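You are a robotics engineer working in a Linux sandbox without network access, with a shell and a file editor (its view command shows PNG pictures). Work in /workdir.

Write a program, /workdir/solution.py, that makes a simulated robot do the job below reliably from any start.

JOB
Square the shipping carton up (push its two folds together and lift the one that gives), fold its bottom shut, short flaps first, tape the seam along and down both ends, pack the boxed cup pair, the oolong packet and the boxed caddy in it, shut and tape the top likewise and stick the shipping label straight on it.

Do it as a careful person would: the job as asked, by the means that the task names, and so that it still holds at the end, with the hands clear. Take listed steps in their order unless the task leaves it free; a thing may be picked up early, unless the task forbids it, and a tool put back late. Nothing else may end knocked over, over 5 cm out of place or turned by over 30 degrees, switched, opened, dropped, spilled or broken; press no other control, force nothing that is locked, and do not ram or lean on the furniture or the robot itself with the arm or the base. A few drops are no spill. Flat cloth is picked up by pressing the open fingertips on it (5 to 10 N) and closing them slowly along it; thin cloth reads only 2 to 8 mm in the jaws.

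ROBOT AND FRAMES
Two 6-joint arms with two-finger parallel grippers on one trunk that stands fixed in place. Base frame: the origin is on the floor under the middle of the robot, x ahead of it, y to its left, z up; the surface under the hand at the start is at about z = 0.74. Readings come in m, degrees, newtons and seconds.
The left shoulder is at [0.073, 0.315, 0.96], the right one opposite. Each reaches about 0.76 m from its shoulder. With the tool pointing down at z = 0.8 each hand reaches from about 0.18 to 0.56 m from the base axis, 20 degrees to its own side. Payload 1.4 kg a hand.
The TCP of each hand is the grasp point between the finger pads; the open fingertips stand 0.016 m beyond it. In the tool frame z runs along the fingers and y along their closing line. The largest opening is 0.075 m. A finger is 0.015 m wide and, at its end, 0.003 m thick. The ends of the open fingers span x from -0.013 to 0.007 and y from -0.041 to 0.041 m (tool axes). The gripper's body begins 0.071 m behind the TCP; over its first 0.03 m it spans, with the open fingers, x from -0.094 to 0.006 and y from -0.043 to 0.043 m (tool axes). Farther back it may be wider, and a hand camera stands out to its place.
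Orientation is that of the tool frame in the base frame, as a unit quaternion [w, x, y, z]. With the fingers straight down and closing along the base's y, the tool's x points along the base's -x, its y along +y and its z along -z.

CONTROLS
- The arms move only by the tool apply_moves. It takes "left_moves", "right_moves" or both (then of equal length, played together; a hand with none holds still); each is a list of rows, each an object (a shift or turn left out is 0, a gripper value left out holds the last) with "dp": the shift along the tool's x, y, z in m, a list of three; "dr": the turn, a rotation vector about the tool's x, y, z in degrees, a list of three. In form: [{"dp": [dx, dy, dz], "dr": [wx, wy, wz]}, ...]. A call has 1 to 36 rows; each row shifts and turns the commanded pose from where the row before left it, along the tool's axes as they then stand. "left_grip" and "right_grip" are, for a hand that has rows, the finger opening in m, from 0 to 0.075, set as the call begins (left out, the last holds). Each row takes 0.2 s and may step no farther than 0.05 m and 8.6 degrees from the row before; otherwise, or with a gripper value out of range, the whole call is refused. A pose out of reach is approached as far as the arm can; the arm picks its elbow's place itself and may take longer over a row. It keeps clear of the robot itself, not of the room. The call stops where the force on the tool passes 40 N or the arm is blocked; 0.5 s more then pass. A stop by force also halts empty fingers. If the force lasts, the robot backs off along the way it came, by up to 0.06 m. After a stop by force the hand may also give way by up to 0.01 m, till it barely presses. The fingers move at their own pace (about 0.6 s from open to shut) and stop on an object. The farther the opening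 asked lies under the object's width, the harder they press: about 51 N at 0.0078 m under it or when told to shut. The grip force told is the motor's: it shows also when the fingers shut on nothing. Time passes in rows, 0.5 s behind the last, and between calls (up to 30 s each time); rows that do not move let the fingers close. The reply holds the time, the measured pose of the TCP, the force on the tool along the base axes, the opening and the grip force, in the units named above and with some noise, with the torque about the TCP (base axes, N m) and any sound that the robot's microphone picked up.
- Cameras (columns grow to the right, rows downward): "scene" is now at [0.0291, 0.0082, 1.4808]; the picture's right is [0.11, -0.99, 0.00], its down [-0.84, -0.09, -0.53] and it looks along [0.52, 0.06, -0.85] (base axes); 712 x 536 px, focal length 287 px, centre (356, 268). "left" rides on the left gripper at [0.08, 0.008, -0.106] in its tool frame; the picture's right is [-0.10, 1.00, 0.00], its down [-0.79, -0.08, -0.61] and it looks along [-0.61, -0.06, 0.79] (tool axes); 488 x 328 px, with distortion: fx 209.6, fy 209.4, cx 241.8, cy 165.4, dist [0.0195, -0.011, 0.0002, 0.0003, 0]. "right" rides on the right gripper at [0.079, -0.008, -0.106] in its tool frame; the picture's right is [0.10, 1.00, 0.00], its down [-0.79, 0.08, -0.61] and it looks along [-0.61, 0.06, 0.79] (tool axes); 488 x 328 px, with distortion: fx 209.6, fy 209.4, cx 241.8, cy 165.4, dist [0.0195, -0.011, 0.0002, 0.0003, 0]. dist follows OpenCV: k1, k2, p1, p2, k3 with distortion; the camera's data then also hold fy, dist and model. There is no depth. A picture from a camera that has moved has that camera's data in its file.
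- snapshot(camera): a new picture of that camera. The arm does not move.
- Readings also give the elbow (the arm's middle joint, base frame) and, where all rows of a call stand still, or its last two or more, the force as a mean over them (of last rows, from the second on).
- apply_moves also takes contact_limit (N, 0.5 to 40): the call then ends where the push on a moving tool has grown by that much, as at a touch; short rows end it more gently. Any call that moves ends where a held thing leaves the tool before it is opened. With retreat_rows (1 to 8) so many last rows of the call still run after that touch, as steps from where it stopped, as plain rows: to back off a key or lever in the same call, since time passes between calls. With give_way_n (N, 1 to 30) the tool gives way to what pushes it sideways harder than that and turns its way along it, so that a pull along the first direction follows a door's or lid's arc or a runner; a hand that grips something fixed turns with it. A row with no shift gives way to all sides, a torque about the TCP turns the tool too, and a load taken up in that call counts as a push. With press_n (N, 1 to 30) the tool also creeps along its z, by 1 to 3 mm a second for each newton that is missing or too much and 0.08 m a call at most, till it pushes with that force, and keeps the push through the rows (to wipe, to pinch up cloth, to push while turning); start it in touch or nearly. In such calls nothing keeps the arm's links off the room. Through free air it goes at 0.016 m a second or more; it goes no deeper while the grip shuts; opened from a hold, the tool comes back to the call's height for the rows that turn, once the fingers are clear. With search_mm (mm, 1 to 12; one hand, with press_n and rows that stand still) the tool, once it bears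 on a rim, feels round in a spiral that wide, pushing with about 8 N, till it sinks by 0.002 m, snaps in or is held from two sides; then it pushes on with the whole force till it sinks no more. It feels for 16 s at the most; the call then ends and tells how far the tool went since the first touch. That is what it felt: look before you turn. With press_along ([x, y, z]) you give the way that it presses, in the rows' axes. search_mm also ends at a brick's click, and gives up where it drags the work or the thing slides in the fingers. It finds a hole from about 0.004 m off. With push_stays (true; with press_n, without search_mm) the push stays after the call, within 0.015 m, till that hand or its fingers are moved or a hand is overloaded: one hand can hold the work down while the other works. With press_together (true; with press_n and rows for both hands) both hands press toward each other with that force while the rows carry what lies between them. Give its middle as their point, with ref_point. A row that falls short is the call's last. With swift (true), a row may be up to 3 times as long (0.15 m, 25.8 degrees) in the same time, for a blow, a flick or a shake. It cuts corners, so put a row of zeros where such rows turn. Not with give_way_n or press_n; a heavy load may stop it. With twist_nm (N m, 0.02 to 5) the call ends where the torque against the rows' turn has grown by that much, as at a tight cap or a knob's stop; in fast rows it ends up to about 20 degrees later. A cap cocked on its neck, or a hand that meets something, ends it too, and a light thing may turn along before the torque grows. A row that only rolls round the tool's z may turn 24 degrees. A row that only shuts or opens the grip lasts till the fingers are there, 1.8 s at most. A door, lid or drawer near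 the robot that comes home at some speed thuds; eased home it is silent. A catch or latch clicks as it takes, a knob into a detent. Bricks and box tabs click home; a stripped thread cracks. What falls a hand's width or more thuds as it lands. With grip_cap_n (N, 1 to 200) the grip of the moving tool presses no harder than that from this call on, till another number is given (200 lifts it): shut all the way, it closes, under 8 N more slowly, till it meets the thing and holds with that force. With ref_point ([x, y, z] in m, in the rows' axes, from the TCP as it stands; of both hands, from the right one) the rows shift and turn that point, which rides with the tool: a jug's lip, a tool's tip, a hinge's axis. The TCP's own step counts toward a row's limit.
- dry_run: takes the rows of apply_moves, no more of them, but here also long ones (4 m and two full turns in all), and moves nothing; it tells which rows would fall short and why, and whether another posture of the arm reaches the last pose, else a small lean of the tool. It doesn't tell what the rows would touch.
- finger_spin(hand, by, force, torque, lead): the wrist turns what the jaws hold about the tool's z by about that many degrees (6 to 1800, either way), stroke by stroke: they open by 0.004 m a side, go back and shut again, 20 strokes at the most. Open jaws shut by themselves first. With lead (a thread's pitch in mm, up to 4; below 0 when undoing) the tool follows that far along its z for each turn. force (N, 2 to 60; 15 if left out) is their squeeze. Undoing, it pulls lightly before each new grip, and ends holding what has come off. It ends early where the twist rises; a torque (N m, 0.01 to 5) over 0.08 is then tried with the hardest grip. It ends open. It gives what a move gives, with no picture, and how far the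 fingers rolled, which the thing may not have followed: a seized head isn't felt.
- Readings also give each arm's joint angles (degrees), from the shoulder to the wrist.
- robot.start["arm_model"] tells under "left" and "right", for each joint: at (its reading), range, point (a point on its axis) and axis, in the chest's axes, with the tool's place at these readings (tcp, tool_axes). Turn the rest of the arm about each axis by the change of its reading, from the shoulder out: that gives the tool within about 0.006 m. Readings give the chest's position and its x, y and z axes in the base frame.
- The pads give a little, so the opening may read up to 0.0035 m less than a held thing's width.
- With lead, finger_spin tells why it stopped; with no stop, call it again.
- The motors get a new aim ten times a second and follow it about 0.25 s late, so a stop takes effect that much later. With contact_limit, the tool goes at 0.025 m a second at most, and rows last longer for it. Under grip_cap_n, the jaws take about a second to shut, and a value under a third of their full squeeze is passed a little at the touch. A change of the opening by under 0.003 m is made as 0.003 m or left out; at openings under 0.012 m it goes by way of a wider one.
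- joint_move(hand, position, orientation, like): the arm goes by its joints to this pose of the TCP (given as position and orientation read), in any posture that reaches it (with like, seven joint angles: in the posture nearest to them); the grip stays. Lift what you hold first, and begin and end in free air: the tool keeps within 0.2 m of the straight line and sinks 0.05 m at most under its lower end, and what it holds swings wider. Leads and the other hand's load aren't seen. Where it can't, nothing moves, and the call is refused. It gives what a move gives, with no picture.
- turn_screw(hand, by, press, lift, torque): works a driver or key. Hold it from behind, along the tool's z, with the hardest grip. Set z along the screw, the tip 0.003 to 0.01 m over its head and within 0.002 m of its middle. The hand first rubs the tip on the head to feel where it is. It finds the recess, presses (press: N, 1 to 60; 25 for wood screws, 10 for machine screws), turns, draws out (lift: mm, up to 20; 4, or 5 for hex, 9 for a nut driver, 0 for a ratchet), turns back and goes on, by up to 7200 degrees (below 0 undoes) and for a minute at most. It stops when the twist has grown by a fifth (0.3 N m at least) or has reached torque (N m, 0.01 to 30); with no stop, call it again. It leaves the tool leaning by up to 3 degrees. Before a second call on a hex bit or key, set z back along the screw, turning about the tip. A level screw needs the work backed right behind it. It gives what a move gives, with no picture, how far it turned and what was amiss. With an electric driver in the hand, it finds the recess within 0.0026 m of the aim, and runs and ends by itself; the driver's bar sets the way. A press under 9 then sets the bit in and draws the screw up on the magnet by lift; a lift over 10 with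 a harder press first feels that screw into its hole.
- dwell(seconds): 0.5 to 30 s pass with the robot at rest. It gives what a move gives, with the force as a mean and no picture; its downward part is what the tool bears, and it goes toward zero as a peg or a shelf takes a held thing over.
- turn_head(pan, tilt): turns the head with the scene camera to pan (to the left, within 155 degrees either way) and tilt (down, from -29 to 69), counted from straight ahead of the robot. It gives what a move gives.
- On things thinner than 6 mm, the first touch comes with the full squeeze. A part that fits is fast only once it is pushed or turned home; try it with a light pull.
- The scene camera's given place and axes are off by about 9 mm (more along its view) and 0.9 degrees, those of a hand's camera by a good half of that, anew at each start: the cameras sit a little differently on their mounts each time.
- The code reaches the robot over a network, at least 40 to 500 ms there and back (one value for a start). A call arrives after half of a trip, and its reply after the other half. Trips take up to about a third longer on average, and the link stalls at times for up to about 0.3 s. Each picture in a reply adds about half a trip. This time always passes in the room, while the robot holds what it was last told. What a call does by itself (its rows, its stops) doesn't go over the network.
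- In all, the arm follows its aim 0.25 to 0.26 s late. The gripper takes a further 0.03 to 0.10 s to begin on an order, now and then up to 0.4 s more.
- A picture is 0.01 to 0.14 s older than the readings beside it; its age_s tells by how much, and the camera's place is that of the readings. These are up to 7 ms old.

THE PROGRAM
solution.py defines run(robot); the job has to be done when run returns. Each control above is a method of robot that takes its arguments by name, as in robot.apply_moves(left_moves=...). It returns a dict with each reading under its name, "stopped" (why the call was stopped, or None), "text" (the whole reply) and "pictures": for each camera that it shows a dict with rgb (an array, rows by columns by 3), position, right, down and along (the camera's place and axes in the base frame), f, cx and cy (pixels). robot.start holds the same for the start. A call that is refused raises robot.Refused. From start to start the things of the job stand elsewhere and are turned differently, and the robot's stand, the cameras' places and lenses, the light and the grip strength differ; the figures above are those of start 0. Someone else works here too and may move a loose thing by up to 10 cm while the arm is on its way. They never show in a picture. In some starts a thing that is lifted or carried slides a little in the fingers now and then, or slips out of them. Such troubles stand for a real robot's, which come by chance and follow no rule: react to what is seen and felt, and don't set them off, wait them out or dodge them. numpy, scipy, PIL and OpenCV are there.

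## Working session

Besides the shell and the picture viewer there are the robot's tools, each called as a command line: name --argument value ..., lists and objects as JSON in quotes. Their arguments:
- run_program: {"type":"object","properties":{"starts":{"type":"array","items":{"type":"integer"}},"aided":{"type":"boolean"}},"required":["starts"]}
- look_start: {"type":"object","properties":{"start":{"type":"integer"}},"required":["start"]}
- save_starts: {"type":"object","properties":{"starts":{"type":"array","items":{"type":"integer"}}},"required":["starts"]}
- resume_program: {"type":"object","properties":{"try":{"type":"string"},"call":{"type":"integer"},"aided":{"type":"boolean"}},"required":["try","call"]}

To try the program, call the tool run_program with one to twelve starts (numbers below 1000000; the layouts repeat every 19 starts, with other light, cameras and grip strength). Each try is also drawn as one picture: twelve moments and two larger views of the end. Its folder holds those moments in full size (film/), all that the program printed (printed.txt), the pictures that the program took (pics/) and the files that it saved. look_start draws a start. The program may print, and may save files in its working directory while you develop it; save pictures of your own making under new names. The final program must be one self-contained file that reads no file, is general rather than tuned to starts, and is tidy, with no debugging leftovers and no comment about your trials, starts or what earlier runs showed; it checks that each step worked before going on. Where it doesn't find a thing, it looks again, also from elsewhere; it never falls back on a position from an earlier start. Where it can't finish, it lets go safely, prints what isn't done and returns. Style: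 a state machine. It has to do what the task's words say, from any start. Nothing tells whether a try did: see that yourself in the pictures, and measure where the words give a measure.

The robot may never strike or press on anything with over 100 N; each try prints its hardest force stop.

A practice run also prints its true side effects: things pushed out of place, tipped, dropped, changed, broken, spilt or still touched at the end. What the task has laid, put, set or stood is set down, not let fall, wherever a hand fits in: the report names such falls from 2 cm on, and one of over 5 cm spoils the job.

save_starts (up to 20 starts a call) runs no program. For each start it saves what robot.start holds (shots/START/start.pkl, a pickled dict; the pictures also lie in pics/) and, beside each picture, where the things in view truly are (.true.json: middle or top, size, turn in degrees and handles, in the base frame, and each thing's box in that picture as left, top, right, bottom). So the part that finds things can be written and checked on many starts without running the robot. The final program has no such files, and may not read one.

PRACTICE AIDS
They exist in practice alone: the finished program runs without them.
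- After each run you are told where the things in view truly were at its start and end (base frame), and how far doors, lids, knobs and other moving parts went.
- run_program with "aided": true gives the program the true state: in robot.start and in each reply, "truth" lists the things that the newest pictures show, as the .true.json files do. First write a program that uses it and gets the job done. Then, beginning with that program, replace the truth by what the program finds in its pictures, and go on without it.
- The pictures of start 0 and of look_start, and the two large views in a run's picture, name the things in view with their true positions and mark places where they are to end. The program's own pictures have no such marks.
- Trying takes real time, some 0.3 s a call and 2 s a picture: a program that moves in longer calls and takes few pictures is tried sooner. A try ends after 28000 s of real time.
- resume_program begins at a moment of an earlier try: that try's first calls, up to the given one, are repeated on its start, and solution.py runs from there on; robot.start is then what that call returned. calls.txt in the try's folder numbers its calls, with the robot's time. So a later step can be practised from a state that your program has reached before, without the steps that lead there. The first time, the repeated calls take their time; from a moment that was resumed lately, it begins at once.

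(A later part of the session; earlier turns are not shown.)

```bash
cd /workdir && cat src/p6* src/p7*
```

```text
# ---------------------------------------------------------------- hand poses for the work
# Most are given in the carton's deck frame: y along the seam to the left, x away from the robot, z up,
# with the origin in the middle at the height of the upper short flaps' hinges.

HINGE = Carton.WALL - Carton.BOARD             # from the carton's middle to those hinges
END = Carton.U + Carton.BOARD                  # from its middle to the outside of an end wall
LID = .0053                                    # from those hinges to the top of the shut carton
# the height of the carton's middle after 0 to 3 quarter turns: lying, bottom up, lying, upright
MIDDLE = TABLE + vec(.0735, .12, .0735, .0505)


def mirrored(x, y, z):
    """A vector for the left hand, and its mirror image for the right."""
    return {h: vec(x, SIDE[h] * y, z) for h in HANDS}


def pressing(arm, F, lift=0.):
    """Fingertips on the flat carton, whose middle is at F."""
    place = F[0] + F[1] @ (-.02, .11 * arm.side, .004 + lift)
    way = heading(place - arm.base[0])
    return arm.nearest(lambda turn, tilt: tips(place, pointing(way + turn, 8 + tilt)), (6, 3))


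def clamping(arm, F, out=0., lift=0., splay=22):
    """Fingertips against an end wall from above, to slide the standing carton."""
    s = arm.side
    tilt = np.interp(-s * heading(F[1][:, 0]), (-60, 0, 60), (0, 20, 38))
    return arm.nearest(lambda i, j: on(F, tips((0, s * (END + .001 + out), lift - .025),
                                               Ry(-tilt - i) @ Rx(-s * (splay + j)) @ DOWN)), (3, 1))


SPLAY, SPIN = 60, (-60, 44)                    # fingers 60 degrees from upright spin this far for a quarter turn


def spinning(hand, F, spin, out=0., lift=0.):
    """Fingertips against an end wall at F; the carton rolls with them as the hands spin."""
    s = SIDE[hand]
    return on(F, tips((0, s * (END + out), lift), Ry(-20) @ Rx(-s * SPLAY) @ DOWN @ Rz(-s * spin)))


def stop_pose(wall, lift=0., out=0.):
    """The left fingertips on the table at the left fold; wall is the frame of the long wall that lies on the table."""
    return on(wall, tips((0, Carton.U + .002 + out, .0022 + lift), Rx(-48) @ DOWN))


def at_fold(wall, angle, radius, point, lift=0.):
    """A point of the right hand at the fold that rises; far from the robot, the hand also leans forward."""
    lean = 22 * ramp(wall[0][0], .36, .46) * ramp(angle, 45, 120)
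    tilt = np.interp(angle, (25, 70, 108, 130), (54, 42, 42, 30 + 8 * ramp(wall[0][1], .08, .13)))
    return on(wall, tips((0, -Carton.U - radius * cos(angle), Carton.BOARD + radius * sin(angle) + lift),
                         Ry(-lean) @ Rx(tilt) @ DOWN, point))


def nudging(wall, angle, out=0., lift=0.):
    """The upper edge of the shut fingertips at that fold."""
    return at_fold(wall, angle, 2 * Carton.V + out, TIP + (0, .003, 0), lift)


def fork(wall, angle, back=0.):
    """The fold between the open fingers."""
    return at_fold(wall, angle, 2 * Carton.V + .004, vec(-.003, 0, np.interp(angle, (90, 118), (.004, .008)) + back))


def end_on(hand, roll, dip, forward):
    """The tool pointing in along the seam, its camera below and rolled toward the robot."""
    s = SIDE[hand]
    z = Rz(s * forward) @ Rx(s * dip) @ (0, -s, 0)
    camera = -vec(sin(roll), 0, cos(roll))
    x = unit(camera - z * (camera @ z))
    return np.column_stack([x, np.cross(z, x), z])


def blade(hand, x, y, z, roll=15, width=0., back=.04):
    """The straight edge of the lower finger, some way back from its tip, on a short flap."""
    R = end_on(hand, roll, 20, 5)
    return tips((x, SIDE[hand] * y, z), R, vec(.006, -np.sign(R[2, 1]) * (width / 2 + .003 + .2 * back), .016 - back))


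def on_flap(side, bend, y, radius, off):
    """A point just outside the far (1) or near (-1) long flap."""
    return side * (.072 - radius * sin(bend) + off * cos(bend)), y, .004 + radius * cos(bend) + off * sin(bend) / 2


def near_flap(hand, bend):
    s = SIDE[hand]
    return tips(on_flap(-1, bend, -s * .01, .056, .004), Ry(-35) @ Rx(-s * 25) @ DOWN)


def far_flap(hand, bend, y=.06):
    return tips(on_flap(1, bend, SIDE[hand] * y, .06, np.interp(bend, (0, 50), (.014, .006))), end_on(hand, 40, 25, 10),
                vec(.004, 0, .016))


def spreading(arm, F, bend, lift=0.):
    """The fingertips inside a long flap: the left ones inside the far flap, the right ones inside the near one."""
    s = arm.side
    return arm.nearest(lambda i, j: on(F, tips(on_flap(s, bend, 0, .055 + lift, -.016 if s > 0 else -.009),
                                               Ry(-15 - 15 * s - i) @ Rx(-s * (45 + j)) @ DOWN)), (2, 2))


# The gun is held from the far side for taping; the wrist reaches that grip only if the gun lies turned to the right.
TAPING_GRIP = vec(-.197, .033, -.006), Ry(-10) @ Rz(180) @ DOWN
UPRIGHT = vec([0, 0, -1], [0, -1, 0], [-1, 0, 0])


def roller(y, z, lean=0):
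    """The gun's pose with its roller in the plane of the seam, and its handle leaning to the left."""
    return vec(0, y, z), Rx(-lean) @ UPRIGHT


def bridging(z):
    """The open left fingers across the seam."""
    return tips((0, .055, z), pointing(-90, 38))


def holding_down(z):
    """The left fingertips on the far flap, beside the gun's way."""
    return tips((.054, 0, z), pointing(-143, 55))


def from_above(good, turn, tilt, aside=0., rise=.002):
    """A grip on a good, in its frame; it may be set aside toward the camera."""
    return vec(-aside * cos(turn), -aside * sin(turn), good.fixed_parts[0][:, 2].max() + rise), pointing(turn, tilt)


def on_top(good, R, lift=0.):
    """The shut fingertips on the middle of a good."""
    return tips(good.pose[0] + (0, 0, good.fixed_parts[0][:, 2].max() + lift), R)


def pinching(azimuth, pitch):
    """Fingers that close up and down, with the camera on their left."""
    return Rz(azimuth) @ Ry(pitch) @ vec([0, 0, 1], [1, 0, 0], [0, 1, 0])


LABEL_X = -.036
HANGING = inverse(tips((-.038, 0, 0), pinching(0, -10)))      # the pinched label in the tool's frame


def laying(angle, y=0., z=0.):
    """The right hand with the label, whose free end rests on the carton."""
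    return tips((LABEL_X, .05 - .087 * cos(angle) + y, LID + .002 + .087 * sin(angle) + z), pinching(90, 28))


def rubbing(y, z):
    return tips((LABEL_X, y, LID + z), pointing(-90, 25))


# For each good: its place along the seam and above the carton's floor; the hand's azimuth, tilt and shift along it.
PACKING = {'boxed cup pair': (.04, 0, -90, -10, .017), 'oolong packet': (.04, .038, -90, -10, 0),
           'boxed caddy': (-.063, 0, 90, -12, 0)}

# ---------------------------------------------------------------- planning
# A plan is judged by its needs.  Each is a dict of poses by hand that the arms must take at once, a thing that their
# links must then keep clear of, an array of balls that must be free, a number, or further needs with a room of their
# own.  Its ease is 0 if it only just works and 1 if it has good margins.

EASIEST = 1.3
SITES = [(x, y) for x in np.arange(.3, .56, .015) for y in np.arange(-.2, .19, .015)]


def carton_pose(site, turns):
    return on(raised(site, MIDDLE[turns]), (np.zeros(3), Ry(90 * turns - 90)))


def packing_grips(name, good):
    """The grips that leave room for the hand inside the carton."""
    return [from_above(good, turn, *PACKING[name][3:], .005) for turn in range(0, 360, 90 if name == 'boxed caddy' else 180)]


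def plain_grips(name, thing):
    """Grips by which a thing can be moved over the table, each with a cost."""
    if name == 'tape gun':
        return [(.004 * abs(tilt - 15) + 2 * abs(along + .22), (vec(along, .033, -.006), pointing(0, tilt)))
                for tilt in range(-25, 36, 10) for along in (-.228, -.21, -.195)]
    return [(.004 * abs(tilt), from_above(thing, turn, tilt)) for tilt in range(-18, 55, 9)
            for turn in range(0, 360, 90 if name == 'boxed caddy' else 180)]


class Planner:
    """Chooses places and poses that the arms reach well and without touching anything."""

    def __init__(self, eyes, bench):
        self.arms, self.eyes, self.bench = eyes.arms, eyes, bench
        self.movable = set(GOODS)              # the goods that a plan may count on moving aside

    def work_room(self, *without):
        return self.bench.room('carton', *self.movable, *without)

    def moment(self, poses, room, width, work):
        """The ease of poses that the arms take at once, and the balls that cover the arms then."""
        ease, groups = 9, []
        for h, pose in poses.items():
            q, margin = self.arms[h].ik(pose)
            if margin < 0:
                return margin / 6, []
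            groups.append(np.vstack(self.arms[h].ball_groups(q, width)))
            ease = min(ease, margin / 6, room.gap(groups[-1]) / .02, BODY.gap(groups[-1][5:]) / .012)
            if work:
                ease = min(ease, work.gap(groups[-1][:11]) / .01)
        if len(groups) == 2:
            ease = min(ease, ball_gap(groups[0][:11], groups[1]) / .015, ball_gap(groups[0], groups[1][:11]) / .015)
        return ease, groups

    def judge(self, needs, room, width=.03, floor=-9):
        """The ease of a plan (or of as much of it as shows it to be below floor), and the space that it takes."""
        least, space, work = EASIEST, [], None
        for need in needs:
            if isinstance(need, Thing):
                work = Room(need.boxes())
                continue
            if isinstance(need, dict):
                (ease, balls), work = self.moment(need, room, width, work), None
            elif isinstance(need, np.ndarray):
                ease, balls = min(room.gap(need), BODY.gap(need)) / .015, [need]
                ease -= ease < 0
            elif isinstance(need, tuple):
                ease, *balls = self.judge(*need, width, floor)
            else:
                ease, balls = need, []
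            least, space = min(least, ease, .7 + .3 * ease), space + balls
            if least <= floor:
                break
        return least, np.vstack(space or [np.zeros((0, 4))])

    def choose(self, options, needs, room, width=.03, penalty=None):
        """The best of the options (cost, choice), and its ease."""
        best = -9, None, -9
        for cost, choice in sorted(options, key=lambda option: option[0]):
            if EASIEST - cost <= best[0]:
                break
            floor = best[0] + cost
            ease, space = self.judge(needs(choice), room, width, floor)
            if ease > floor and (worth := ease - cost - (penalty(space) if penalty else 0)) > best[0]:
                best = worth, choice, ease
        return best[1:]

    def footing(self, points):
        """How safely points lie over the table."""
        return self.bench.inside[cells(points)].min() / .02

    def in_the_way(self, space):
        """The goods on the table that lie in some space."""
        return [name for name in GOODS if name in self.movable and self.bench.things[name]
                and Room(self.bench.things[name].boxes()).gap(space) < .02]

    def site(self, needs, here, yaws, room=None):
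        """The best place for the carton: near where it is, with a heading early in yaws, and with few goods to move."""
        options = [(.1 + .03 * k + .7 * math.hypot(x - here[0][0], y - here[0][1]), frame(x, y, yaw))
                   for k, yaw in enumerate(yaws) for x, y in SITES]
        return self.choose(options, needs, room or self.work_room(), penalty=lambda space: .1 * len(self.in_the_way(space)))

    def grip(self, hand, name, grips, *places, room=None):
        """The best of some grips (cost, grip) on a thing where it lies and at further places."""
        pose = self.bench.things[name].pose

        def needs(grip):
            yield from ({hand: raised(on(F, grip), lift)} for F in (pose, *places) for lift in (0, .06))
            for turn in (-4, 4) * (name in GOODS):
                yield .2 + self.arms[hand].ik(raised(on(on(pose, frame(0, 0, turn)), grip), .06))[1] / 8

        return self.choose(grips, needs, room or self.bench.room(name), .075 if name in GOODS else .05)

    def plain_grip(self, hand, name, *places):
        """A grip by which a thing can be moved, and its ease; if need be, one for which the carton has to make way."""
        grips = plain_grips(name, self.bench.things[name])
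        grip, ease = self.grip(hand, name, grips, *places)
        return (grip, ease) if ease > .2 else self.grip(hand, name, grips, *places, room=self.bench.room(name, 'carton'))

    def packing_grip(self, name, room=None):
        return self.grip('left', name, [(0, grip) for grip in packing_grips(name, self.bench.things[name])], room=room)

    def parking(self, name, grip, keep_free):
        """A place to which a grip can bring a good, if possible one from which it can be packed."""
        good, room = self.bench.things[name], self.bench.room(name)
        dots, packing = good.dots(), packing_grips(name, good)

        def needs(F):
            body = placed(F, dots)
            yield self.footing(body) - .3
            yield body + (0, 0, 0, .004)
            yield from ({'left': raised(on(F, grip), lift)} for lift in (0, .06))
            yield Room(good.at(F).boxes()).gap(keep_free) / .03
            yield max(.6, *(self.judge([{'left': raised(on(F, g), lift)} for lift in (0, .06)], room, .075)[0] for g in packing))

        options = [(.6 * math.hypot(x - .33, y - .55), frame(x, y, yaw, good.pose[0][2])) for x in np.arange(.24, .6, .02)
                   for y in np.arange(.04, .6, .02) for yaw in range(0, 360, 30)]
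        place, ease = self.choose(options, needs, room, .075)
        if ease < 0:
            raise Cramped(f'there is no room to set the {name} down')
        return place

    def dragging(self, name, keep_free):
        """The hand's direction and the shift by which a good can be drawn to where it is easy to grip, or None for the shift."""
        good, room = self.bench.things[name], self.bench.room(name)
        dots, grips, best = good.dots(), plain_grips(name, good), (.1, None, None)
        start = min(room.gap(placed(good.pose, dots)), BODY.gap(placed(good.pose, dots)))

        def touching(R, pose):
            return [{'left': on_top(good.at(pose), R, lift)} for lift in (0, .03)]

        def needs(shift):
            F = shifted(good.pose, shift)
            yield self.footing(placed(F, dots))
            for between in blend(good.pose, F, 4):
                yield (room.gap(placed(between, dots)) - min(start - .008, .004)) / .015
            yield from touching(R, F)
            yield self.choose(grips, lambda grip: [{'left': raised(on(F, grip), lift)} for lift in (0, .06)], room, .075)[1]
            yield max(.7, Room(good.at(F).boxes()).gap(keep_free) / .03)

        shifts = [(3 * math.hypot(x, y), vec(x, y, 0)) for x in np.arange(-.14, .13, .02) for y in np.arange(-.12, .13, .02)
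                  if math.hypot(x, y) > .025]
        for azimuths in ((-20, 0, 20, 40), (-100, -80, -60, -40), (60, 80, 100)):
            R, ease = self.choose([(.004 * tilt, pointing(azimuth, tilt)) for azimuth in azimuths for tilt in range(0, 51, 10)],
                                  lambda R: touching(R, good.pose), room, 0)
            if ease > best[0]:
                shift, further = self.choose(shifts, needs, room, 0)
                best = max(best, (min(ease, further), R, shift), key=lambda option: option[0])
            if best[0] > .6:
                break
        return best[1:]

    def gun_rests(self):
        """Places out of the carton's way where the gun can be taken by the taping grip, best first, each with its ease."""
        gun = self.bench.things['tape gun']
        (grip, _), dots = self.plain_grip('right', 'tape gun'), gun.dots()

        def needs(F):
            yield self.footing(on(F, frame(-.115, .045, 0))[0][None]) - (.5 if F is gun.pose else 1)
            for g in (TAPING_GRIP,) if F is gun.pose else (TAPING_GRIP, grip):
                yield from ({'right': raised(on(F, g), lift)} for lift in (0, .07))
            if F is not gun.pose:
                yield placed(F, dots)
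                yield (self.bench.clutter_distance(placed(F, dots)).min() - .015) / .015

        def cost(F):
            return 5 * (placed(F, dots)[:, :2] @ (.6, 1)).max() + .25 * (F is not gun.pose)

        groups = [[on(frame(x, y, yaw, gun.pose[0][2]), frame(*-TAPING_GRIP[0][:2], 0)) for x in np.arange(.26, .5, .015)
                   for y in np.arange(-.42, -.15, .01)] for yaw in range(-85, -35, 7)]
        room = self.bench.room('tape gun')
        rests = [self.choose([(cost(F), F) for F in group], needs, room, .05) for group in groups + [[gun.pose]]]
        return sorted([(F, ease) for F, ease in rests if ease > -.1], key=lambda rest: cost(rest[0]) - rest[1])

    def viewpoint(self, hand, target, azimuth, elevation=30, distance=.28, **beside):
        """A pose from which a hand's camera sees a target from about the given direction, beside the other hand."""
        options = [(.012 * abs(turn) + .015 * abs(rise) + 2 * abs(further) + .002 * abs(roll),
                    (Rz(azimuth + turn) @ Ry(-elevation - rise) @ (distance + further, 0, 0), roll))
                   for turn in range(-60, 61, 15) for rise in range(-10, 41, 10) for further in (-.04, 0, .05)
                   for roll in (-60, -30, 0, 30, 60)]

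        def pose_of(choice):
            return on(looking(target + choice[0], target, choice[1], 12), inverse(self.eyes.mount[hand]))

        def needs(choice):
            yield {hand: pose_of(choice)}
            for h, pose in beside.items():
                yield ball_gap(*[self.arms[k].balls(self.arms[k].ik(p)[0]) for k, p in ((h, pose), (hand, pose_of(choice)))]) / .03

        return pose_of(self.choose(options, needs, self.bench.room() + [TABLE_TOP], .08)[0])
```

```bash
cd /workdir && cat src/x_dev.py dev.sh an.sh lg.sh ed.py tmp/pop.py; ls runs | tail -30; grep -h "blocked" runs/08[3-5]*/log.txt | cut -c1-260 | sed 's/^[0-9 ]*//' | head -40
```

```text
# ======== development harness
import pickle, io, base64, zlib, traceback, sys, os, time as _time
np.set_printoptions(precision=3, suppress=True, linewidth=200)
G_ = globals()
class Pk(pickle.Pickler):
    def persistent_id(s, o):
        if isinstance(o, type) and G_.get(o.__name__) is o and o.__module__ == Job.__module__: return o.__name__
        if isinstance(o, Spy): return 'SPY'
class Up(pickle.Unpickler):
    def persistent_load(s, n): return G_.get(n)
def dumps(o): f = io.BytesIO(); Pk(f, 4).dump(o); return zlib.compress(f.getvalue())
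def loads(b): return Up(io.BytesIO(zlib.decompress(b))).load()
def log(*a): print('%d t%.0f' % (SPY.n, SPY.time), *a, file=LOG, flush=True)
def mm(v): return '[' + ' '.join('%.0f' % (x * 1000) for x in v) + ']'
def ii(v): return '[' + ' '.join('%.0f' % x for x in v) + ']'
def where():
    return '/'.join('%s:%d' % (f.name, f.lineno) if k == 0 else f.name for k, f in enumerate([f for f in traceback.extract_stack()[::-1] if f.lineno < DEV_LINE and f.filename == where.__code__.co_filename and f.name not in
        ('go', 'move', 'play', 'stay', 'send', 'run', 'travel', 'park', 'settle', '<module>')][:2]))
DEV_LINE = Pk.persistent_id.__code__.co_firstlineno - 8
class Spy:
    def __init__(s, robot, n):
        s.r, s.n, s.time, s.truth, s.start, s.Refused, s.gauge, s.last = robot, n, robot.start['time'], {}, robot.start, robot.Refused, BASE, robot.start
    def __getattr__(s, name):
        def call(**k):
            s.n += 1; r = getattr(s.r, name)(**k); s.time = r.get('time', s.time)
            if name != 'snapshot': s.last = r
            for t in r.get('truth') or []: s.truth[t['name']] = t
            for l in r['text'].split('\n'):
                if l.strip() and not l.startswith(('time', 'left_', 'right_', 'chest', 'head pan', 'left joints allow', 'right joints allow', 'pictures', 'taken', 'stops so')): log('  >>', where(), l)
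            return r
        return call
def true_point(p): return SPY.gauge[0] + SPY.gauge[1] @ vec(*p)
CN = ['shipping carton' + n for n in (' left wall', ' right wall', ' back wall', '')] + ['shipping carton %s %s flap' % (a, b) for b in ('bottom', 'top') for a in ('left', 'right', 'back', 'front')]
def pairs(t, T):
    """my points and the true ones"""
    if t.name == 'carton': return [(on(t.pose, F)[0], T[n]['centre']) for (F, _), n in zip(t.panels()[:4], CN) if n in T]
    if t.name == 'tape gun':
        g = T.get('red tape gun')
        return [(on(t.pose, (vec(-.1415, .0505, 0), EYE))[0], g['centre']), (on(t.pose, (vec(-.235, .0335, 0), EYE))[0], g['handles'][0])] if g else []
    return [(t.pose[0], T[t.name]['centre'])] if t.name in T else []
def compare(t):
    T = SPY.truth; P = pairs(t, T); o = '%s at %s %.0f' % (t.name, mm(t.pose[0]), t.yaw); g = heading(SPY.gauge[1][:, 0])
    if t.name == 'carton': o += ' ' + ii(t.shape)
    if not P: return o
    o += ' | err ' + (' '.join(mm(a - true_point(b)) for a, b in P) if t.name == 'tape gun' else mm(np.mean([a - true_point(b) for a, b in P], 0)))
    if t.name == 'carton':
        ax = [T[n]['axis'] for n in CN[6:8] + CN[10:] if n in T]
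        if ax: o += ' yaw %.1f' % wrap(t.yaw + 90 - heading(ax[0]) - g, 180)
        th = [T[n]['now'] if k < 2 else 180 - T[n]['now'] for k, n in enumerate(CN[:3]) if n in T]
        o += ' true [%s %s]' % ('%.0f' % th[0] if th else '?', ' '.join('%.0f' % T[n]['now'] if n in T else '?' for n in CN[4:]))
        if CN[3] in T: o += ' tilt %s' % T[CN[3]]['tilt']
    else:
        x = T['red tape gun' if t.name == 'tape gun' else t.name]; o += ' yaw %.0f tilt %s' % (wrap(t.yaw - x['yaw'] - g, 90), x['tilt'])
    return o
_look, _fit, _send = Eyes.look, fit, Arms.send
def look_(s, name='scene'):
    v = _look(s, name); v.call = SPY.n; return v
Eyes.look = look_
def light(v):
    w = copy.copy(v); w.rgb = None; w.tints = {}; w.hidden = np.packbits(v.hidden); return w
def keep(tag, *o):
    open('fit_%04d_%s.z' % (SPY.n, tag), 'wb').write(dumps((o, dict(SPY.truth), SPY.gauge)))
def fit(thing, views, spread, others=(), reach=.02):
    out = _fit(thing, views, spread, others, reach)
    if sys._getframe(1).f_locals.get('self') is JOB or sys._getframe(1).f_code.co_name == 'fit_held':
        keep(thing.name.split()[-1], thing, [light(v) for v in views], spread, others, reach); SPY.fit = 'm%.2f n%d' % (out.match, out.seen)
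        if thing.name == 'label': log('label', SPY.fit, mm(on(inverse(JOB.deck()), out.pose)[0]), '%.1f' % wrap(out.yaw - JOB.carton.yaw, 90), SPY.truth.get('shipping label'))
    return out
def send_(s, rows, options):
    was = {h: s[h].pose[0] for h in rows}; ok = _send(s, rows, options)
    if VERBOSE:
        log('    ', where(), ' '.join('%s%s e%s %s F%s w%.0f' % (h[0], mm(s[h].pose[0]), mm(s[h].pose[0] - s[h].aim[0]), ii(rotvec(s[h].pose[1] @ s[h].aim[1].T)), ii(SPY.last[h + '_ft_force']), s[h].width * 1000)
            for h in rows if np.abs(was[h] - s[h].pose[0]).max() > 1e-3 or s[h].push.any()))
    w = where()
    if any(x in w for x in PEEK):
        SPY.truth.clear(); SPY.snapshot(camera='scene'); log('      peek', w, compare(JOB.carton), *[compare(JOB.in_hand(h)) for h in JOB.held])
    return ok
Arms.send = send_
_share, _overlap = tape_marks, overlap
def tape_marks(views, F, rows):
    r = _share(views, F, rows); log('tape', ''.join('.#'[int(x)] for x in r)); open('fit_%04d_tape.z' % SPY.n, 'wb').write(dumps(((JOB.carton, [light(v) for v in views], JOB.deck(), 0, 0), dict(SPY.truth), SPY.gauge))); return r
def overlap(thing, view, others=()):
    r = _overlap(thing, view, others)
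    if sys._getframe(1).f_locals.get('self') is JOB: log('overlap', thing.name, '%.2f %.2f' % r)
    return r
class Stop(Exception): pass
class Dev(Job):
    def views(s, *h): SPY.truth.clear(); return super().views(*h)
    def see(s, name, views, *a, **k):
        before = s.bench.things[name].pose[0]; ok = super().see(name, views, *a, **k); t = s.bench.things[name]
        if name == 'carton' or len(views) > 1 or not ok or np.linalg.norm(t.pose[0] - before) > .004: log('see' if ok else 'MISS', where(), SPY.fit, 'moved', mm(t.pose[0] - before), compare(t))
        return ok
    def find(s, name): super().find(name); log('found', compare(s.bench.things[name]))
    def check_hold(s, hand, *c):
        g = s.held[hand][1]; super().check_hold(hand, *c); d = on(inverse(g), s.held[hand][1]); log('hold', where(), SPY.fit, 'w%.0f' % (s.arms[hand].width * 1000), mm(d[0]), ii(rotvec(d[1])), compare(s.in_hand(hand)))
    def survey(s):
        t0 = _time.time(); n = super().survey(); P = [p for t in s.bench.things.values() if t.name != 'label feeder' for p in pairs(t, SPY.truth)]
        if P:
            a, b = (np.array(x) for x in zip(*P)); u, v = a - a.mean(0), b - b.mean(0); R = Rz(math.degrees(math.atan2((v[:, 0] * u[:, 1] - v[:, 1] * u[:, 0]).sum(), (u[:, :2] * v[:, :2]).sum())))
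            SPY.gauge = (a.mean(0) - R @ b.mean(0)) * (1, 1, 0), R
        log('gauge', mm(true_point((.4, 0, 0)) - (.4, 0, 0)), '%.1f' % heading(SPY.gauge[1][:, 0]), 'offsets', *[np.round(s.arms[h].offset, 1) for h in HANDS])
        for t in s.bench.things.values(): log('  ', compare(t), 'm%.2f' % t.match)
        return n
    def look_round(s):
        if not s.held:
            s.park(); open('ck_%04d.z' % SPY.n, 'wb').write(dumps((s.__dict__, SPY.gauge))); log('CHECK', s.state, s.turns, where())
            if STOP and eval(STOP, G_, {'s': s}): raise Stop
        super().look_round()
    def prepare(s, needs, yaws, **k):
        super().prepare(needs, yaws, **k); log('READY', needs.__name__.strip('<>'), mm(s.site[0]), round(s.carton.yaw), 'ease %.1f' % s.plan.judge(needs(s.site), s.bench.room('carton', *GOODS))[0])
    def slide(s, site): log('slide to', mm(site[0]), round(heading(site[1][:, 0]))); super().slide(site)
    def carry(s, hand, name, grip, place): log('carry', name, 'to', mm(place[0]), round(heading(place[1][:, 0]))); super().carry(hand, name, grip, place)
    def back_off(s, trouble):
        if isinstance(trouble, Stop): raise trouble
        log('SETBACK', s.state, trouble if isinstance(trouble, Setback) else traceback.format_exc())
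        if sum(s.setbacks.values()) > MAX_SETBACKS: raise Stop
        super().back_off(trouble)
def upgrade(J):
    J.__dict__.pop('turns', 0)
    for k, v in dict(jammed=False, taken={}, lost=set(), gun_rest=J.bench.things['tape gun'].pose).items(): J.__dict__.setdefault(k, v)
    for h in HANDS: J.arms[h].__dict__.setdefault('adrift', True)
    J.plan.movable = set(GOODS)
VERBOSE, PEEK, STOP, MAX_SETBACKS, SAVED, FIRST = 1, (), None, 99, None, 0
def run(robot):
    global SPY, LOG, JOB
    SPY, LOG = Spy(robot, FIRST), open('log.txt', 'w')
    if SAVED:
        JOB = Dev.__new__(Dev); JOB.__dict__, SPY.gauge = loads(base64.b64decode(SAVED)); JOB.setbacks.clear(); upgrade(JOB); G_.get('after_load', lambda s: 0)(JOB)
    else: JOB = Dev(SPY)
    try: JOB.run()
    except Stop: pass
    except Exception: log(traceback.format_exc()); print(traceback.format_exc()[-300:])
    log('END')
#!/bin/bash
# dev.sh "settings" [run call]
cd /workdir; ./build.sh src/x_dev.py; echo "$1" >> solution.py
if [ -n "$2" ]; then d=$(ls -d runs/$2* | head -1); f=$(printf "$d/ck_%04d.z" $3); echo "FIRST=$3; SAVED='$(base64 -w0 $f)'" >> solution.py; echo $d $3; fi
python3 -m py_compile solution.py
#!/bin/bash
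# an.sh run : anomalies only
for d in $( [ -d runs/$1 ] && echo runs/$1 || ls -d runs/$1*); do echo "== $d"
grep -E ">>|SETBACK|MISS|found|Error" $d/log.txt | grep -vE "heard: (rip|snap|, )*$" | awk -v a=${2:-0} -v b=${3:-99999} '$1+0>=a && $1+0<=b' | sed 's/  */ /g; s/; the commanded pose is now the measured one//; s/ t[0-9]* / /; s/:[0-9]*\//\//; s/ (the readings are from after the stop)//' | cut -c1-170 | awk '{k=$0; sub(/^[0-9]+/,"",k); gsub(/[0-9-]+/,"",k); if (k!=p) print; p=k}' | head -${N:-14}
done
#!/bin/bash
# lg.sh run [from call] [to call] [v]
for d in $( [ -d runs/$1 ] && echo runs/$1 || ls -d runs/$1*); do echo "== $d"
awk -v a=${2:-0} -v b=${3:-99999} '($1+0>=a && $1+0<=b) || $1 !~ /^[0-9]+$/' $d/log.txt | if [ -z "$4" ]; then grep -v '^[0-9]* t[0-9]*      [a-z_]*:[0-9]'; else cat; fi | sed 's/  */ /g; s/^\([0-9]*\) t[0-9]*/\1/' | cut -c1-220
done
def sub(f,a,b,n=1):
    f='/workdir/src/'+[x for x in __import__('os').listdir('/workdir/src') if x.startswith(f)][0]
    s=open(f).read(); assert s.count(a)>=1,(f,a)
    assert n==0 or s.count(a)==1,('not unique',f,a)
    open(f,'w').write(s.replace(a,b))
def between(f,a,b,new):
    """replace from the start of a up to the start of b"""
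    f='/workdir/src/'+[x for x in __import__('os').listdir('/workdir/src') if x.startswith(f)][0]
    s=open(f).read(); assert s.count(a)==1,(f,a,s.count(a)); i=s.index(a); j=s.index(b,i+1) if b else len(s)
    open(f,'w').write(s[:i]+new+s[j:])
import re,glob,sys
for d in sorted(glob.glob('/workdir/runs/08[2-9]*')+glob.glob('/workdir/runs/09*')):
    L=open(d+'/log.txt').read().split('\n'); k=0
    while k<len(L):
        if '/lift' in L[k] and 'squeeze' in L[k] and 'meet_folds' in L[k-1]:
            def r(l):
                m=re.search(r' r\[(\S+) (\S+) (\S+)\] e\[(\S+) (\S+) (\S+)\] \[.*?\] F\[(\S+) (\S+) (\S+)\]',l); return [int(x) for x in m.groups()] if m else [0]*9
            P=[r(L[k+i]) for i in range(-1,5)]; ok=not any('has not opened' in l for l in L[k:k+14])
            print(d[-11:],'ok  ' if ok else 'FAIL','x%d y%d'%tuple(P[0][:2]),'z',*[p[2] for p in P],'dy',*[p[1]-P[0][1] for p in P[1:]],'dx',*[p[0]-P[0][0] for p in P[1:]],'Fy',*[p[7] for p in P[1:]],'Fz',*[p[8] for p in P[1:]])
        k+=1
078_start34
079_start33
080_start20
081_start34
082_start34
083_start32
084_start40
084_start41
084_start44
084_start46
084_start49
084_start50
084_start51
084_start52
084_start53
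084_start54
084_start55
084_start56
085_start57
085_start58
085_start61
085_start62
085_start63
085_start66
085_start67
085_start69
085_start70
085_start71
085_start73
085_start75
t1456   >> push_flap:2322/fold_flaps stopped in row 4 (right hand): the arm was blocked (hand on something outside); the commanded pose is now the measured one
t1222   >> fold_flaps:2289/fold_top stopped in row 3 (right hand): the arm was blocked (hand on something outside); the commanded pose is now the measured one
t1233   >> push_flap:2331/fold_flaps stopped in row 4 (right hand): the arm was blocked (hand on something outside); the commanded pose is now the measured one
t1237   >> push_flap:2331/fold_flaps stopped in row 6 (right hand): the arm was blocked (hand on something outside); the commanded pose is now the measured one
t1240   >> push_flap:2331/fold_flaps stopped in row 5 (right hand): the arm was blocked (hand on something outside); the commanded pose is now the measured one
t1626   >> tape_seam:2391/tape_top stopped in row 3 (left hand): the arm was blocked (hand on something outside); the commanded pose is now the measured one
t1274   >> tape_seam:2388/tape_top stopped in row 20 (right hand): the arm was blocked; the commanded pose is now the measured one
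t1383   >> push_flap:2377/fold_flaps stopped in row 4 (right hand): the arm was blocked (hand on something outside); the commanded pose is now the measured one
t987   >> drag:1893/move_aside stopped in row 3 (left hand): the arm was blocked (hand on something outside); the commanded pose is now the measured one
t1014   >> drag:1893/move_aside stopped in row 3 (left hand): the arm was blocked (hand on something outside); the commanded pose is now the measured one
t1042   >> drag:1893/move_aside stopped in row 3 (left hand): the arm was blocked (hand on something outside); the commanded pose is now the measured one
t1079   >> drag:1893/move_aside stopped in row 3 (left hand): the arm was blocked (hand on something outside); the commanded pose is now the measured one
t1106   >> drag:1893/move_aside stopped in row 3 (left hand): the arm was blocked (hand on something outside); the commanded pose is now the measured one
t1132   >> drag:1893/move_aside stopped in row 3 (left hand): the arm was blocked (hand on something outside); the commanded pose is now the measured one
t1814   >> tape_seam:2454/tape_top stopped in row 12 (left hand): the arm was blocked (hand on something outside); the commanded pose is now the measured one
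t1949   >> tape_seam:2453/tape_top stopped in row 3 (left hand): the arm was blocked (hand on something outside); the commanded pose is now the measured one
t2142   >> tape_seam:2453/tape_top stopped in row 3 (left hand): the arm was blocked (hand on something outside); the commanded pose is now the measured one
t2331   >> tape_seam:2453/tape_top stopped in row 3 (left hand): the arm was blocked (hand on something outside); the commanded pose is now the measured one
```

```bash
cd /workdir && ./lg.sh 085_start69 925 975 v | cut -c1-200; python3 tmp/pop.py | tail -45
```

```text
== runs/085_start69
925 approach:1768/tape_seam l[324 -151 917] e[-4 0 -3] [0 -0 0] F[1 0 1] w70
926 approach:1769/tape_seam l[327 -153 923] e[-1 -2 2] [-0 -0 -0] F[-1 -0 -2] w70
927 tape_seam:2437/tape_top l[326 -150 878] e[-2 1 0] [0 0 -0] F[1 -1 3] w70
928 tape_seam:2437/tape_top l[325 -150 858] e[-3 1 -6] [1 1 -1] F[-0 -0 9] w52
929 tape_seam:2437/tape_top l[322 -150 852] e[-6 2 -0] [1 1 -1] F[-1 1 20] w40
931 see tape_seam:2439/tape_top m1.00 n94 moved [-0 -0 0] carton at [375 -199 790] 45 [89 90 82 86 86 90 90 87 90] | err [-3 1 0] yaw -0.3 true [90 ? ? 90 ? 90 90 90 90] tilt 90
934 hold tape_seam:2440/tape_top m0.74 n173 w22 [-5 1 -2] [0 -1 -1] tape gun at [474 -306 829] -135 | err [-4 1 4] [-4 3 3] yaw -27 tilt 90
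935 tape_seam:2444/tape_top l[323 -150 852] e[-5 2 0] [1 1 -1] F[-2 3 21] w35 r[498 -315 994] e[-0 -1 -0] [0 1 -0] F[0 -0 -3] w22
936 tape_seam:2445/tape_top l[323 -150 852] e[-5 2 0] [1 1 -1] F[-2 2 20] w35 r[499 -316 996] e[1 -1 2] [-0 -0 -0] F[-0 0 -1] w22
937 tape_seam:2446/tape_top l[323 -150 852] e[-5 1 0] [1 1 -1] F[-1 2 20] w35 r[487 -303 996] e[1 -2 2] [-0 -1 0] F[3 -1 -4] w22
938 >> tape_seam:2446/tape_top heard: rip
938 tape_seam:2446/tape_top l[323 -150 852] e[-5 1 0] [1 1 -1] F[-3 3 22] w35 r[486 -301 994] e[-0 2 0] [0 -0 1] F[6 -4 -5] w22
939 >> tape_seam:2446/tape_top heard: snap, rip
939 tape_seam:2446/tape_top l[323 -150 852] e[-5 1 0] [1 1 -1] F[-2 2 21] w35 r[484 -301 1018] e[-1 2 -2] [0 -1 1] F[4 -2 -6] w22
940 tape_seam:2446/tape_top l[323 -150 852] e[-5 1 0] [1 1 -1] F[-1 4 21] w35 r[485 -302 1038] e[-0 1 -4] [-0 -1 1] F[2 -1 -6] w22
941 tape_seam:2446/tape_top l[323 -150 852] e[-5 1 0] [1 1 -1] F[-1 3 20] w35 r[479 -297 1056] e[-3 3 -1] [1 0 1] F[1 -1 -4] w22
942 tape_seam:2446/tape_top l[323 -150 852] e[-5 1 0] [1 1 -1] F[-2 3 20] w35 r[467 -285 1066] e[-0 1 4] [0 -1 0] F[3 -1 -4] w22
943 >> tape_seam:2446/tape_top heard: rip
943 tape_seam:2446/tape_top l[323 -150 852] e[-5 1 0] [1 1 -1] F[-1 2 20] w35 r[464 -285 1055] e[-2 -1 -0] [0 0 -0] F[2 -1 3] w22
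944 >> tape_seam:2446/tape_top heard: rip
944 tape_seam:2446/tape_top l[323 -150 852] e[-5 1 0] [1 1 -1] F[-2 2 20] w35 r[437 -256 1057] e[0 -4 0] [-1 -1 -1] F[2 -1 2] w22
945 >> tape_seam:2446/tape_top heard: rip
945 tape_seam:2446/tape_top l[323 -150 852] e[-5 1 0] [1 1 -1] F[-2 3 20] w35 r[401 -220 1057] e[1 -5 -1] [-1 -1 -0] F[3 -1 2] w22
946 tape_seam:2447/tape_top l[315 -138 874] e[2 -1 -3] [0 0 0] F[2 -2 0] w34 r[400 -220 1057] e[0 -5 -1] [-1 -1 -0] F[2 -3 4] w22
947 >> tape_seam:2448/tape_top heard: rip
947 tape_seam:2448/tape_top l[418 -146 874] e[2 -0 2] [-0 -1 0] F[-5 3 -0] w0 r[400 -220 1058] e[0 -5 -0] [-1 -1 -0] F[3 -1 3] w22
948 tape_seam:2450/tape_top l[417 -146 874] e[1 0 2] [-0 -0 0] F[-3 3 1] w0 r[400 -220 1057] e[-0 -5 -1] [-1 -1 -0] F[2 -1 4] w22
949 tape_seam:2451/tape_top l[418 -147 855] e[3 -1 8] [-1 -0 -0] F[-0 -0 2] w0 r[400 -220 1058] e[-0 -5 -0] [-1 -1 -0] F[2 -1 4] w22
950 tape_seam:2453/tape_top l[417 -148 853] e[1 -2 5] [-1 -0 -0] F[-1 0 10] w0 r[400 -220 1058] e[-0 -5 -0] [-1 -1 -0] F[2 -2 4] w22
951 tape_seam:2453/tape_top l[417 -148 850] e[1 -1 2] [-1 -0 -0] F[0 0 15] w0 r[400 -219 1058] e[-0 -4 -0] [-1 -1 -0] F[2 -1 4] w22
952 >> tape_seam:2454/tape_top heard: rip
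952 >> tape_seam:2454/tape_top stopped in row 12 (left hand): the arm was blocked (hand on something outside); the commanded pose is now the measured one
952 tape_seam:2454/tape_top l[417 -150 854] e[0 0 0] [0 0 0] F[-0 1 3] w0 r[340 -156 1056] e[0 0 0] [0 0 0] F[-0 0 2] w22
952 SETBACK tape_top the tape gun was stopped
953 attempt:2113/back_off l[418 -150 855] e[1 0 1] [-0 -0 0] F[-1 -1 2] w0
954 attempt:2113/back_off l[416 -131 892] e[-4 2 -13] [2 1 0] F[0 -1 -2] w0
955 attempt:2113/back_off r[339 -157 1059] e[-1 -1 3] [-0 -1 -0] F[2 1 -3] w22
956 attempt:2113/back_off r[323 -168 1103] e[-2 1 4] [1 -1 0] F[1 1 -7] w22
958 attempt:2113/put_back l[195 404 981] e[-2 -1 1] [1 -0 -0] F[2 1 2] w0 r[323 -168 1105] e[-3 1 6] [0 -1 0] F[1 1 -6] w22
960 >> put:1827/put_back heard: snap
961 put:1827/put_back r[284 -327 791] e[-3 -0 -2] [0 1 -0] F[1 -0 -3] w22
963 hold put:1828/put_back m0.78 n129 w22 [-1 1 0] [1 -1 -0] tape gun at [338 -524 802] -65 | err [-1 1 4] [-2 1 -1] yaw 0 tilt 2
964 put:1830/put_back r[282 -327 781] e[-4 -0 -2] [0 1 -0] F[1 0 -2] w22
965 put:1831/put_back r[285 -326 784] e[0 1 1] [0 -1 -0] F[2 1 -5] w22
966 put:1832/put_back r[286 -330 764] e[1 -4 1] [-1 -1 -0] F[-0 -0 0] w22
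967 put:1834/put_back r[289 -331 763] e[3 -4 0] [-2 -1 -0] F[0 -1 1] w52
968 put:1835/put_back r[289 -330 828] e[4 -3 5] [-1 -2 -0] F[1 -0 -1] w52
970 see put:1836/put_back m0.80 n153 moved [-1 -0 0] tape gun at [340 -526 769] -65 | err [-1 4 0] [-1 5 0] yaw 0 tilt 0
971 prepare:1981/tape_seam r[210 -404 978] e[-0 0 0] [-0 -0 0] F[-0 0 -2] w52
971 CHECK tape_top 3 prepare:1981/tape_seam
972 look_round:1755/prepare 
974 found carton at [379 -198 790] 44 [89 90 82 86 86 89 90 88 87] | err [-1 0 0] yaw -0.6 true [90 ? ? ? ? 90 90 90 ?] tilt 90
974 see look_round:1758/prepare m0.81 n64 moved [2 -6 0] tape gun at [342 -532 769] -65 | err [2 -2 0] [2 -1 0] yaw -0 tilt 0
974 READY taping [379 -198 0] 44 ease 0.5
975 approach:1763/take l[193 403 979] e[-5 -2 -1] [0 0 0] F[0 0 0] w0 r[286 -338 814] e[-3 1 -4] [0 1 -0] F[1 -0 2] w52
084_start40 ok   x445 y-93 z 756 765 764 764 778 799 dy 1 2 2 4 9 dx -4 -5 -8 -6 -6 Fy -11 -14 -16 -14 -13 Fz -1 -1 -2 -2 2
084_start41 ok   x383 y-55 z 757 766 768 770 783 804 dy 1 1 2 4 10 dx -8 -9 -9 -9 -9 Fy -10 -14 -17 -14 -12 Fz -1 -1 -1 -1 1
084_start44 ok   x333 y-207 z 758 774 775 778 788 810 dy 2 3 4 6 12 dx -1 -1 -2 -3 -2 Fy -11 -13 -16 -13 -11 Fz -1 -2 -1 0 2
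084_start46 ok   x398 y-86 z 757 767 767 769 782 801 dy 0 1 2 4 8 dx -5 -6 -7 -6 -7 Fy -10 -12 -16 -13 -11 Fz -3 -1 -1 0 1
084_start49 ok   x381 y-102 z 757 769 770 772 785 803 dy 3 4 5 7 11 dx -4 -7 -7 -5 -6 Fy -8 -12 -16 -12 -11 Fz -1 -2 -2 -1 -1
084_start50 FAIL x370 y-204 z 755 767 768 770 782 799 dy 1 2 3 3 6 dx -2 -3 -3 -3 -1 Fy -11 -14 -17 -15 -15 Fz -2 -2 -2 0 -1
084_start50 ok   x375 y-198 z 760 774 775 777 788 806 dy 2 4 5 6 11 dx -2 -3 -5 -5 -5 Fy -11 -14 -17 -14 -11 Fz -2 0 -1 -1 0
084_start51 FAIL x335 y-181 z 758 774 774 777 788 806 dy 2 2 2 3 6 dx -4 -6 -6 -3 -2 Fy -10 -15 -17 -16 -15 Fz -1 -1 0 0 1
084_start51 ok   x332 y-178 z 756 771 771 774 784 803 dy 1 2 2 4 9 dx -5 -7 -6 -6 -4 Fy -11 -16 -18 -16 -13 Fz 0 -1 0 0 1
084_start52 ok   x391 y-51 z 758 769 770 772 784 803 dy 1 2 3 5 10 dx -7 -8 -9 -6 -7 Fy -8 -12 -15 -12 -11 Fz -1 -2 -1 0 -1
084_start53 ok   x439 y-75 z 756 765 765 766 780 800 dy 2 2 3 5 10 dx -2 -4 -4 -3 -3 Fy -9 -14 -16 -13 -12 Fz -2 -2 -2 0 1
084_start55 ok   x407 y-101 z 757 768 768 769 780 800 dy 1 3 3 4 9 dx -4 -5 -6 -7 -5 Fy -9 -14 -16 -12 -11 Fz -1 -1 -1 0 1
084_start56 ok   x401 y-97 z 760 774 774 777 789 810 dy 0 1 3 5 11 dx -8 -8 -8 -8 -8 Fy -9 -14 -17 -14 -13 Fz -1 -2 -1 0 1
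085_start57 FAIL x443 y-88 z 754 756 758 760 784 804 dy 1 1 2 36 39 dx -3 -5 -11 -27 -22 Fy -10 -13 -15 0 0 Fz -2 0 -3 -2 -2
085_start57 FAIL x443 y-86 z 753 762 764 767 791 808 dy 2 3 4 42 44 dx 1 0 1 -21 -19 Fy -10 -14 -17 -1 -1 Fz -1 -2 -2 -2 -2
085_start57 ok   x453 y-82 z 759 768 769 770 781 803 dy 2 3 4 5 11 dx 1 -2 -3 -3 -2 Fy -9 -13 -15 -12 -10 Fz -2 -1 0 -1 0
085_start58 ok   x427 y-140 z 757 764 765 767 778 800 dy 2 3 4 5 10 dx -2 -3 -5 -4 -4 Fy -9 -12 -16 -12 -11 Fz -2 -2 -1 0 0
085_start61 ok   x458 y-61 z 760 766 766 767 776 799 dy 1 2 3 3 8 dx -7 -8 -8 -7 -4 Fy -7 -12 -15 -13 -12 Fz -1 -2 -1 -1 0
085_start62 FAIL x443 y-48 z 755 763 764 765 779 794 dy 0 2 2 2 4 dx -2 -3 -3 0 -1 Fy -10 -13 -17 -14 -12 Fz -2 -1 -2 -1 0
085_start62 ok   x447 y-39 z 759 765 765 768 780 802 dy -1 0 0 1 8 dx -10 -11 -12 -11 -11 Fy -8 -11 -15 -13 -12 Fz -2 -1 -2 0 1
085_start63 ok   x350 y-189 z 758 773 775 777 789 810 dy 2 3 4 6 13 dx -4 -5 -5 -4 -2 Fy -7 -11 -15 -13 -12 Fz -2 -1 -1 0 1
085_start66 ok   x412 y-186 z 760 773 773 774 786 805 dy 2 3 5 6 11 dx -2 -2 -3 -3 -2 Fy -11 -13 -16 -15 -13 Fz -1 -1 0 0 0
085_start67 ok   x458 y-110 z 756 764 766 768 778 801 dy 2 4 5 5 11 dx 0 0 1 1 1 Fy -10 -13 -17 -14 -11 Fz -1 -2 -2 -2 1
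085_start69 FAIL x337 y-242 z 756 765 766 770 779 798 dy 1 2 3 5 8 dx -1 -2 -1 -2 1 Fy -12 -16 -20 -15 -15 Fz -2 -2 -2 -1 0
085_start69 ok   x330 y-233 z 759 771 773 776 786 806 dy 1 3 3 5 11 dx -1 -3 -4 -5 -4 Fy -11 -16 -17 -14 -13 Fz -2 -2 -1 0 2
085_start70 ok   x342 y-157 z 758 772 773 776 787 805 dy 2 3 3 5 11 dx -1 -4 -3 -3 -3 Fy -12 -15 -18 -16 -13 Fz -1 -1 1 0 0
085_start71 ok   x400 y-41 z 761 771 771 772 786 807 dy 1 1 2 4 10 dx -10 -12 -12 -11 -11 Fy -8 -12 -14 -12 -10 Fz -2 -2 0 -1 0
085_start73 ok   x327 y-155 z 759 773 773 776 788 807 dy 2 2 3 5 11 dx -9 -13 -13 -11 -11 Fy -10 -13 -13 -13 -11 Fz -2 -2 -1 -1 1
085_start75 ok   x401 y-106 z 757 768 769 771 784 802 dy 1 3 3 5 11 dx -2 -3 -4 -4 -5 Fy -10 -14 -17 -14 -12 Fz -2 -1 -1 0 0
```

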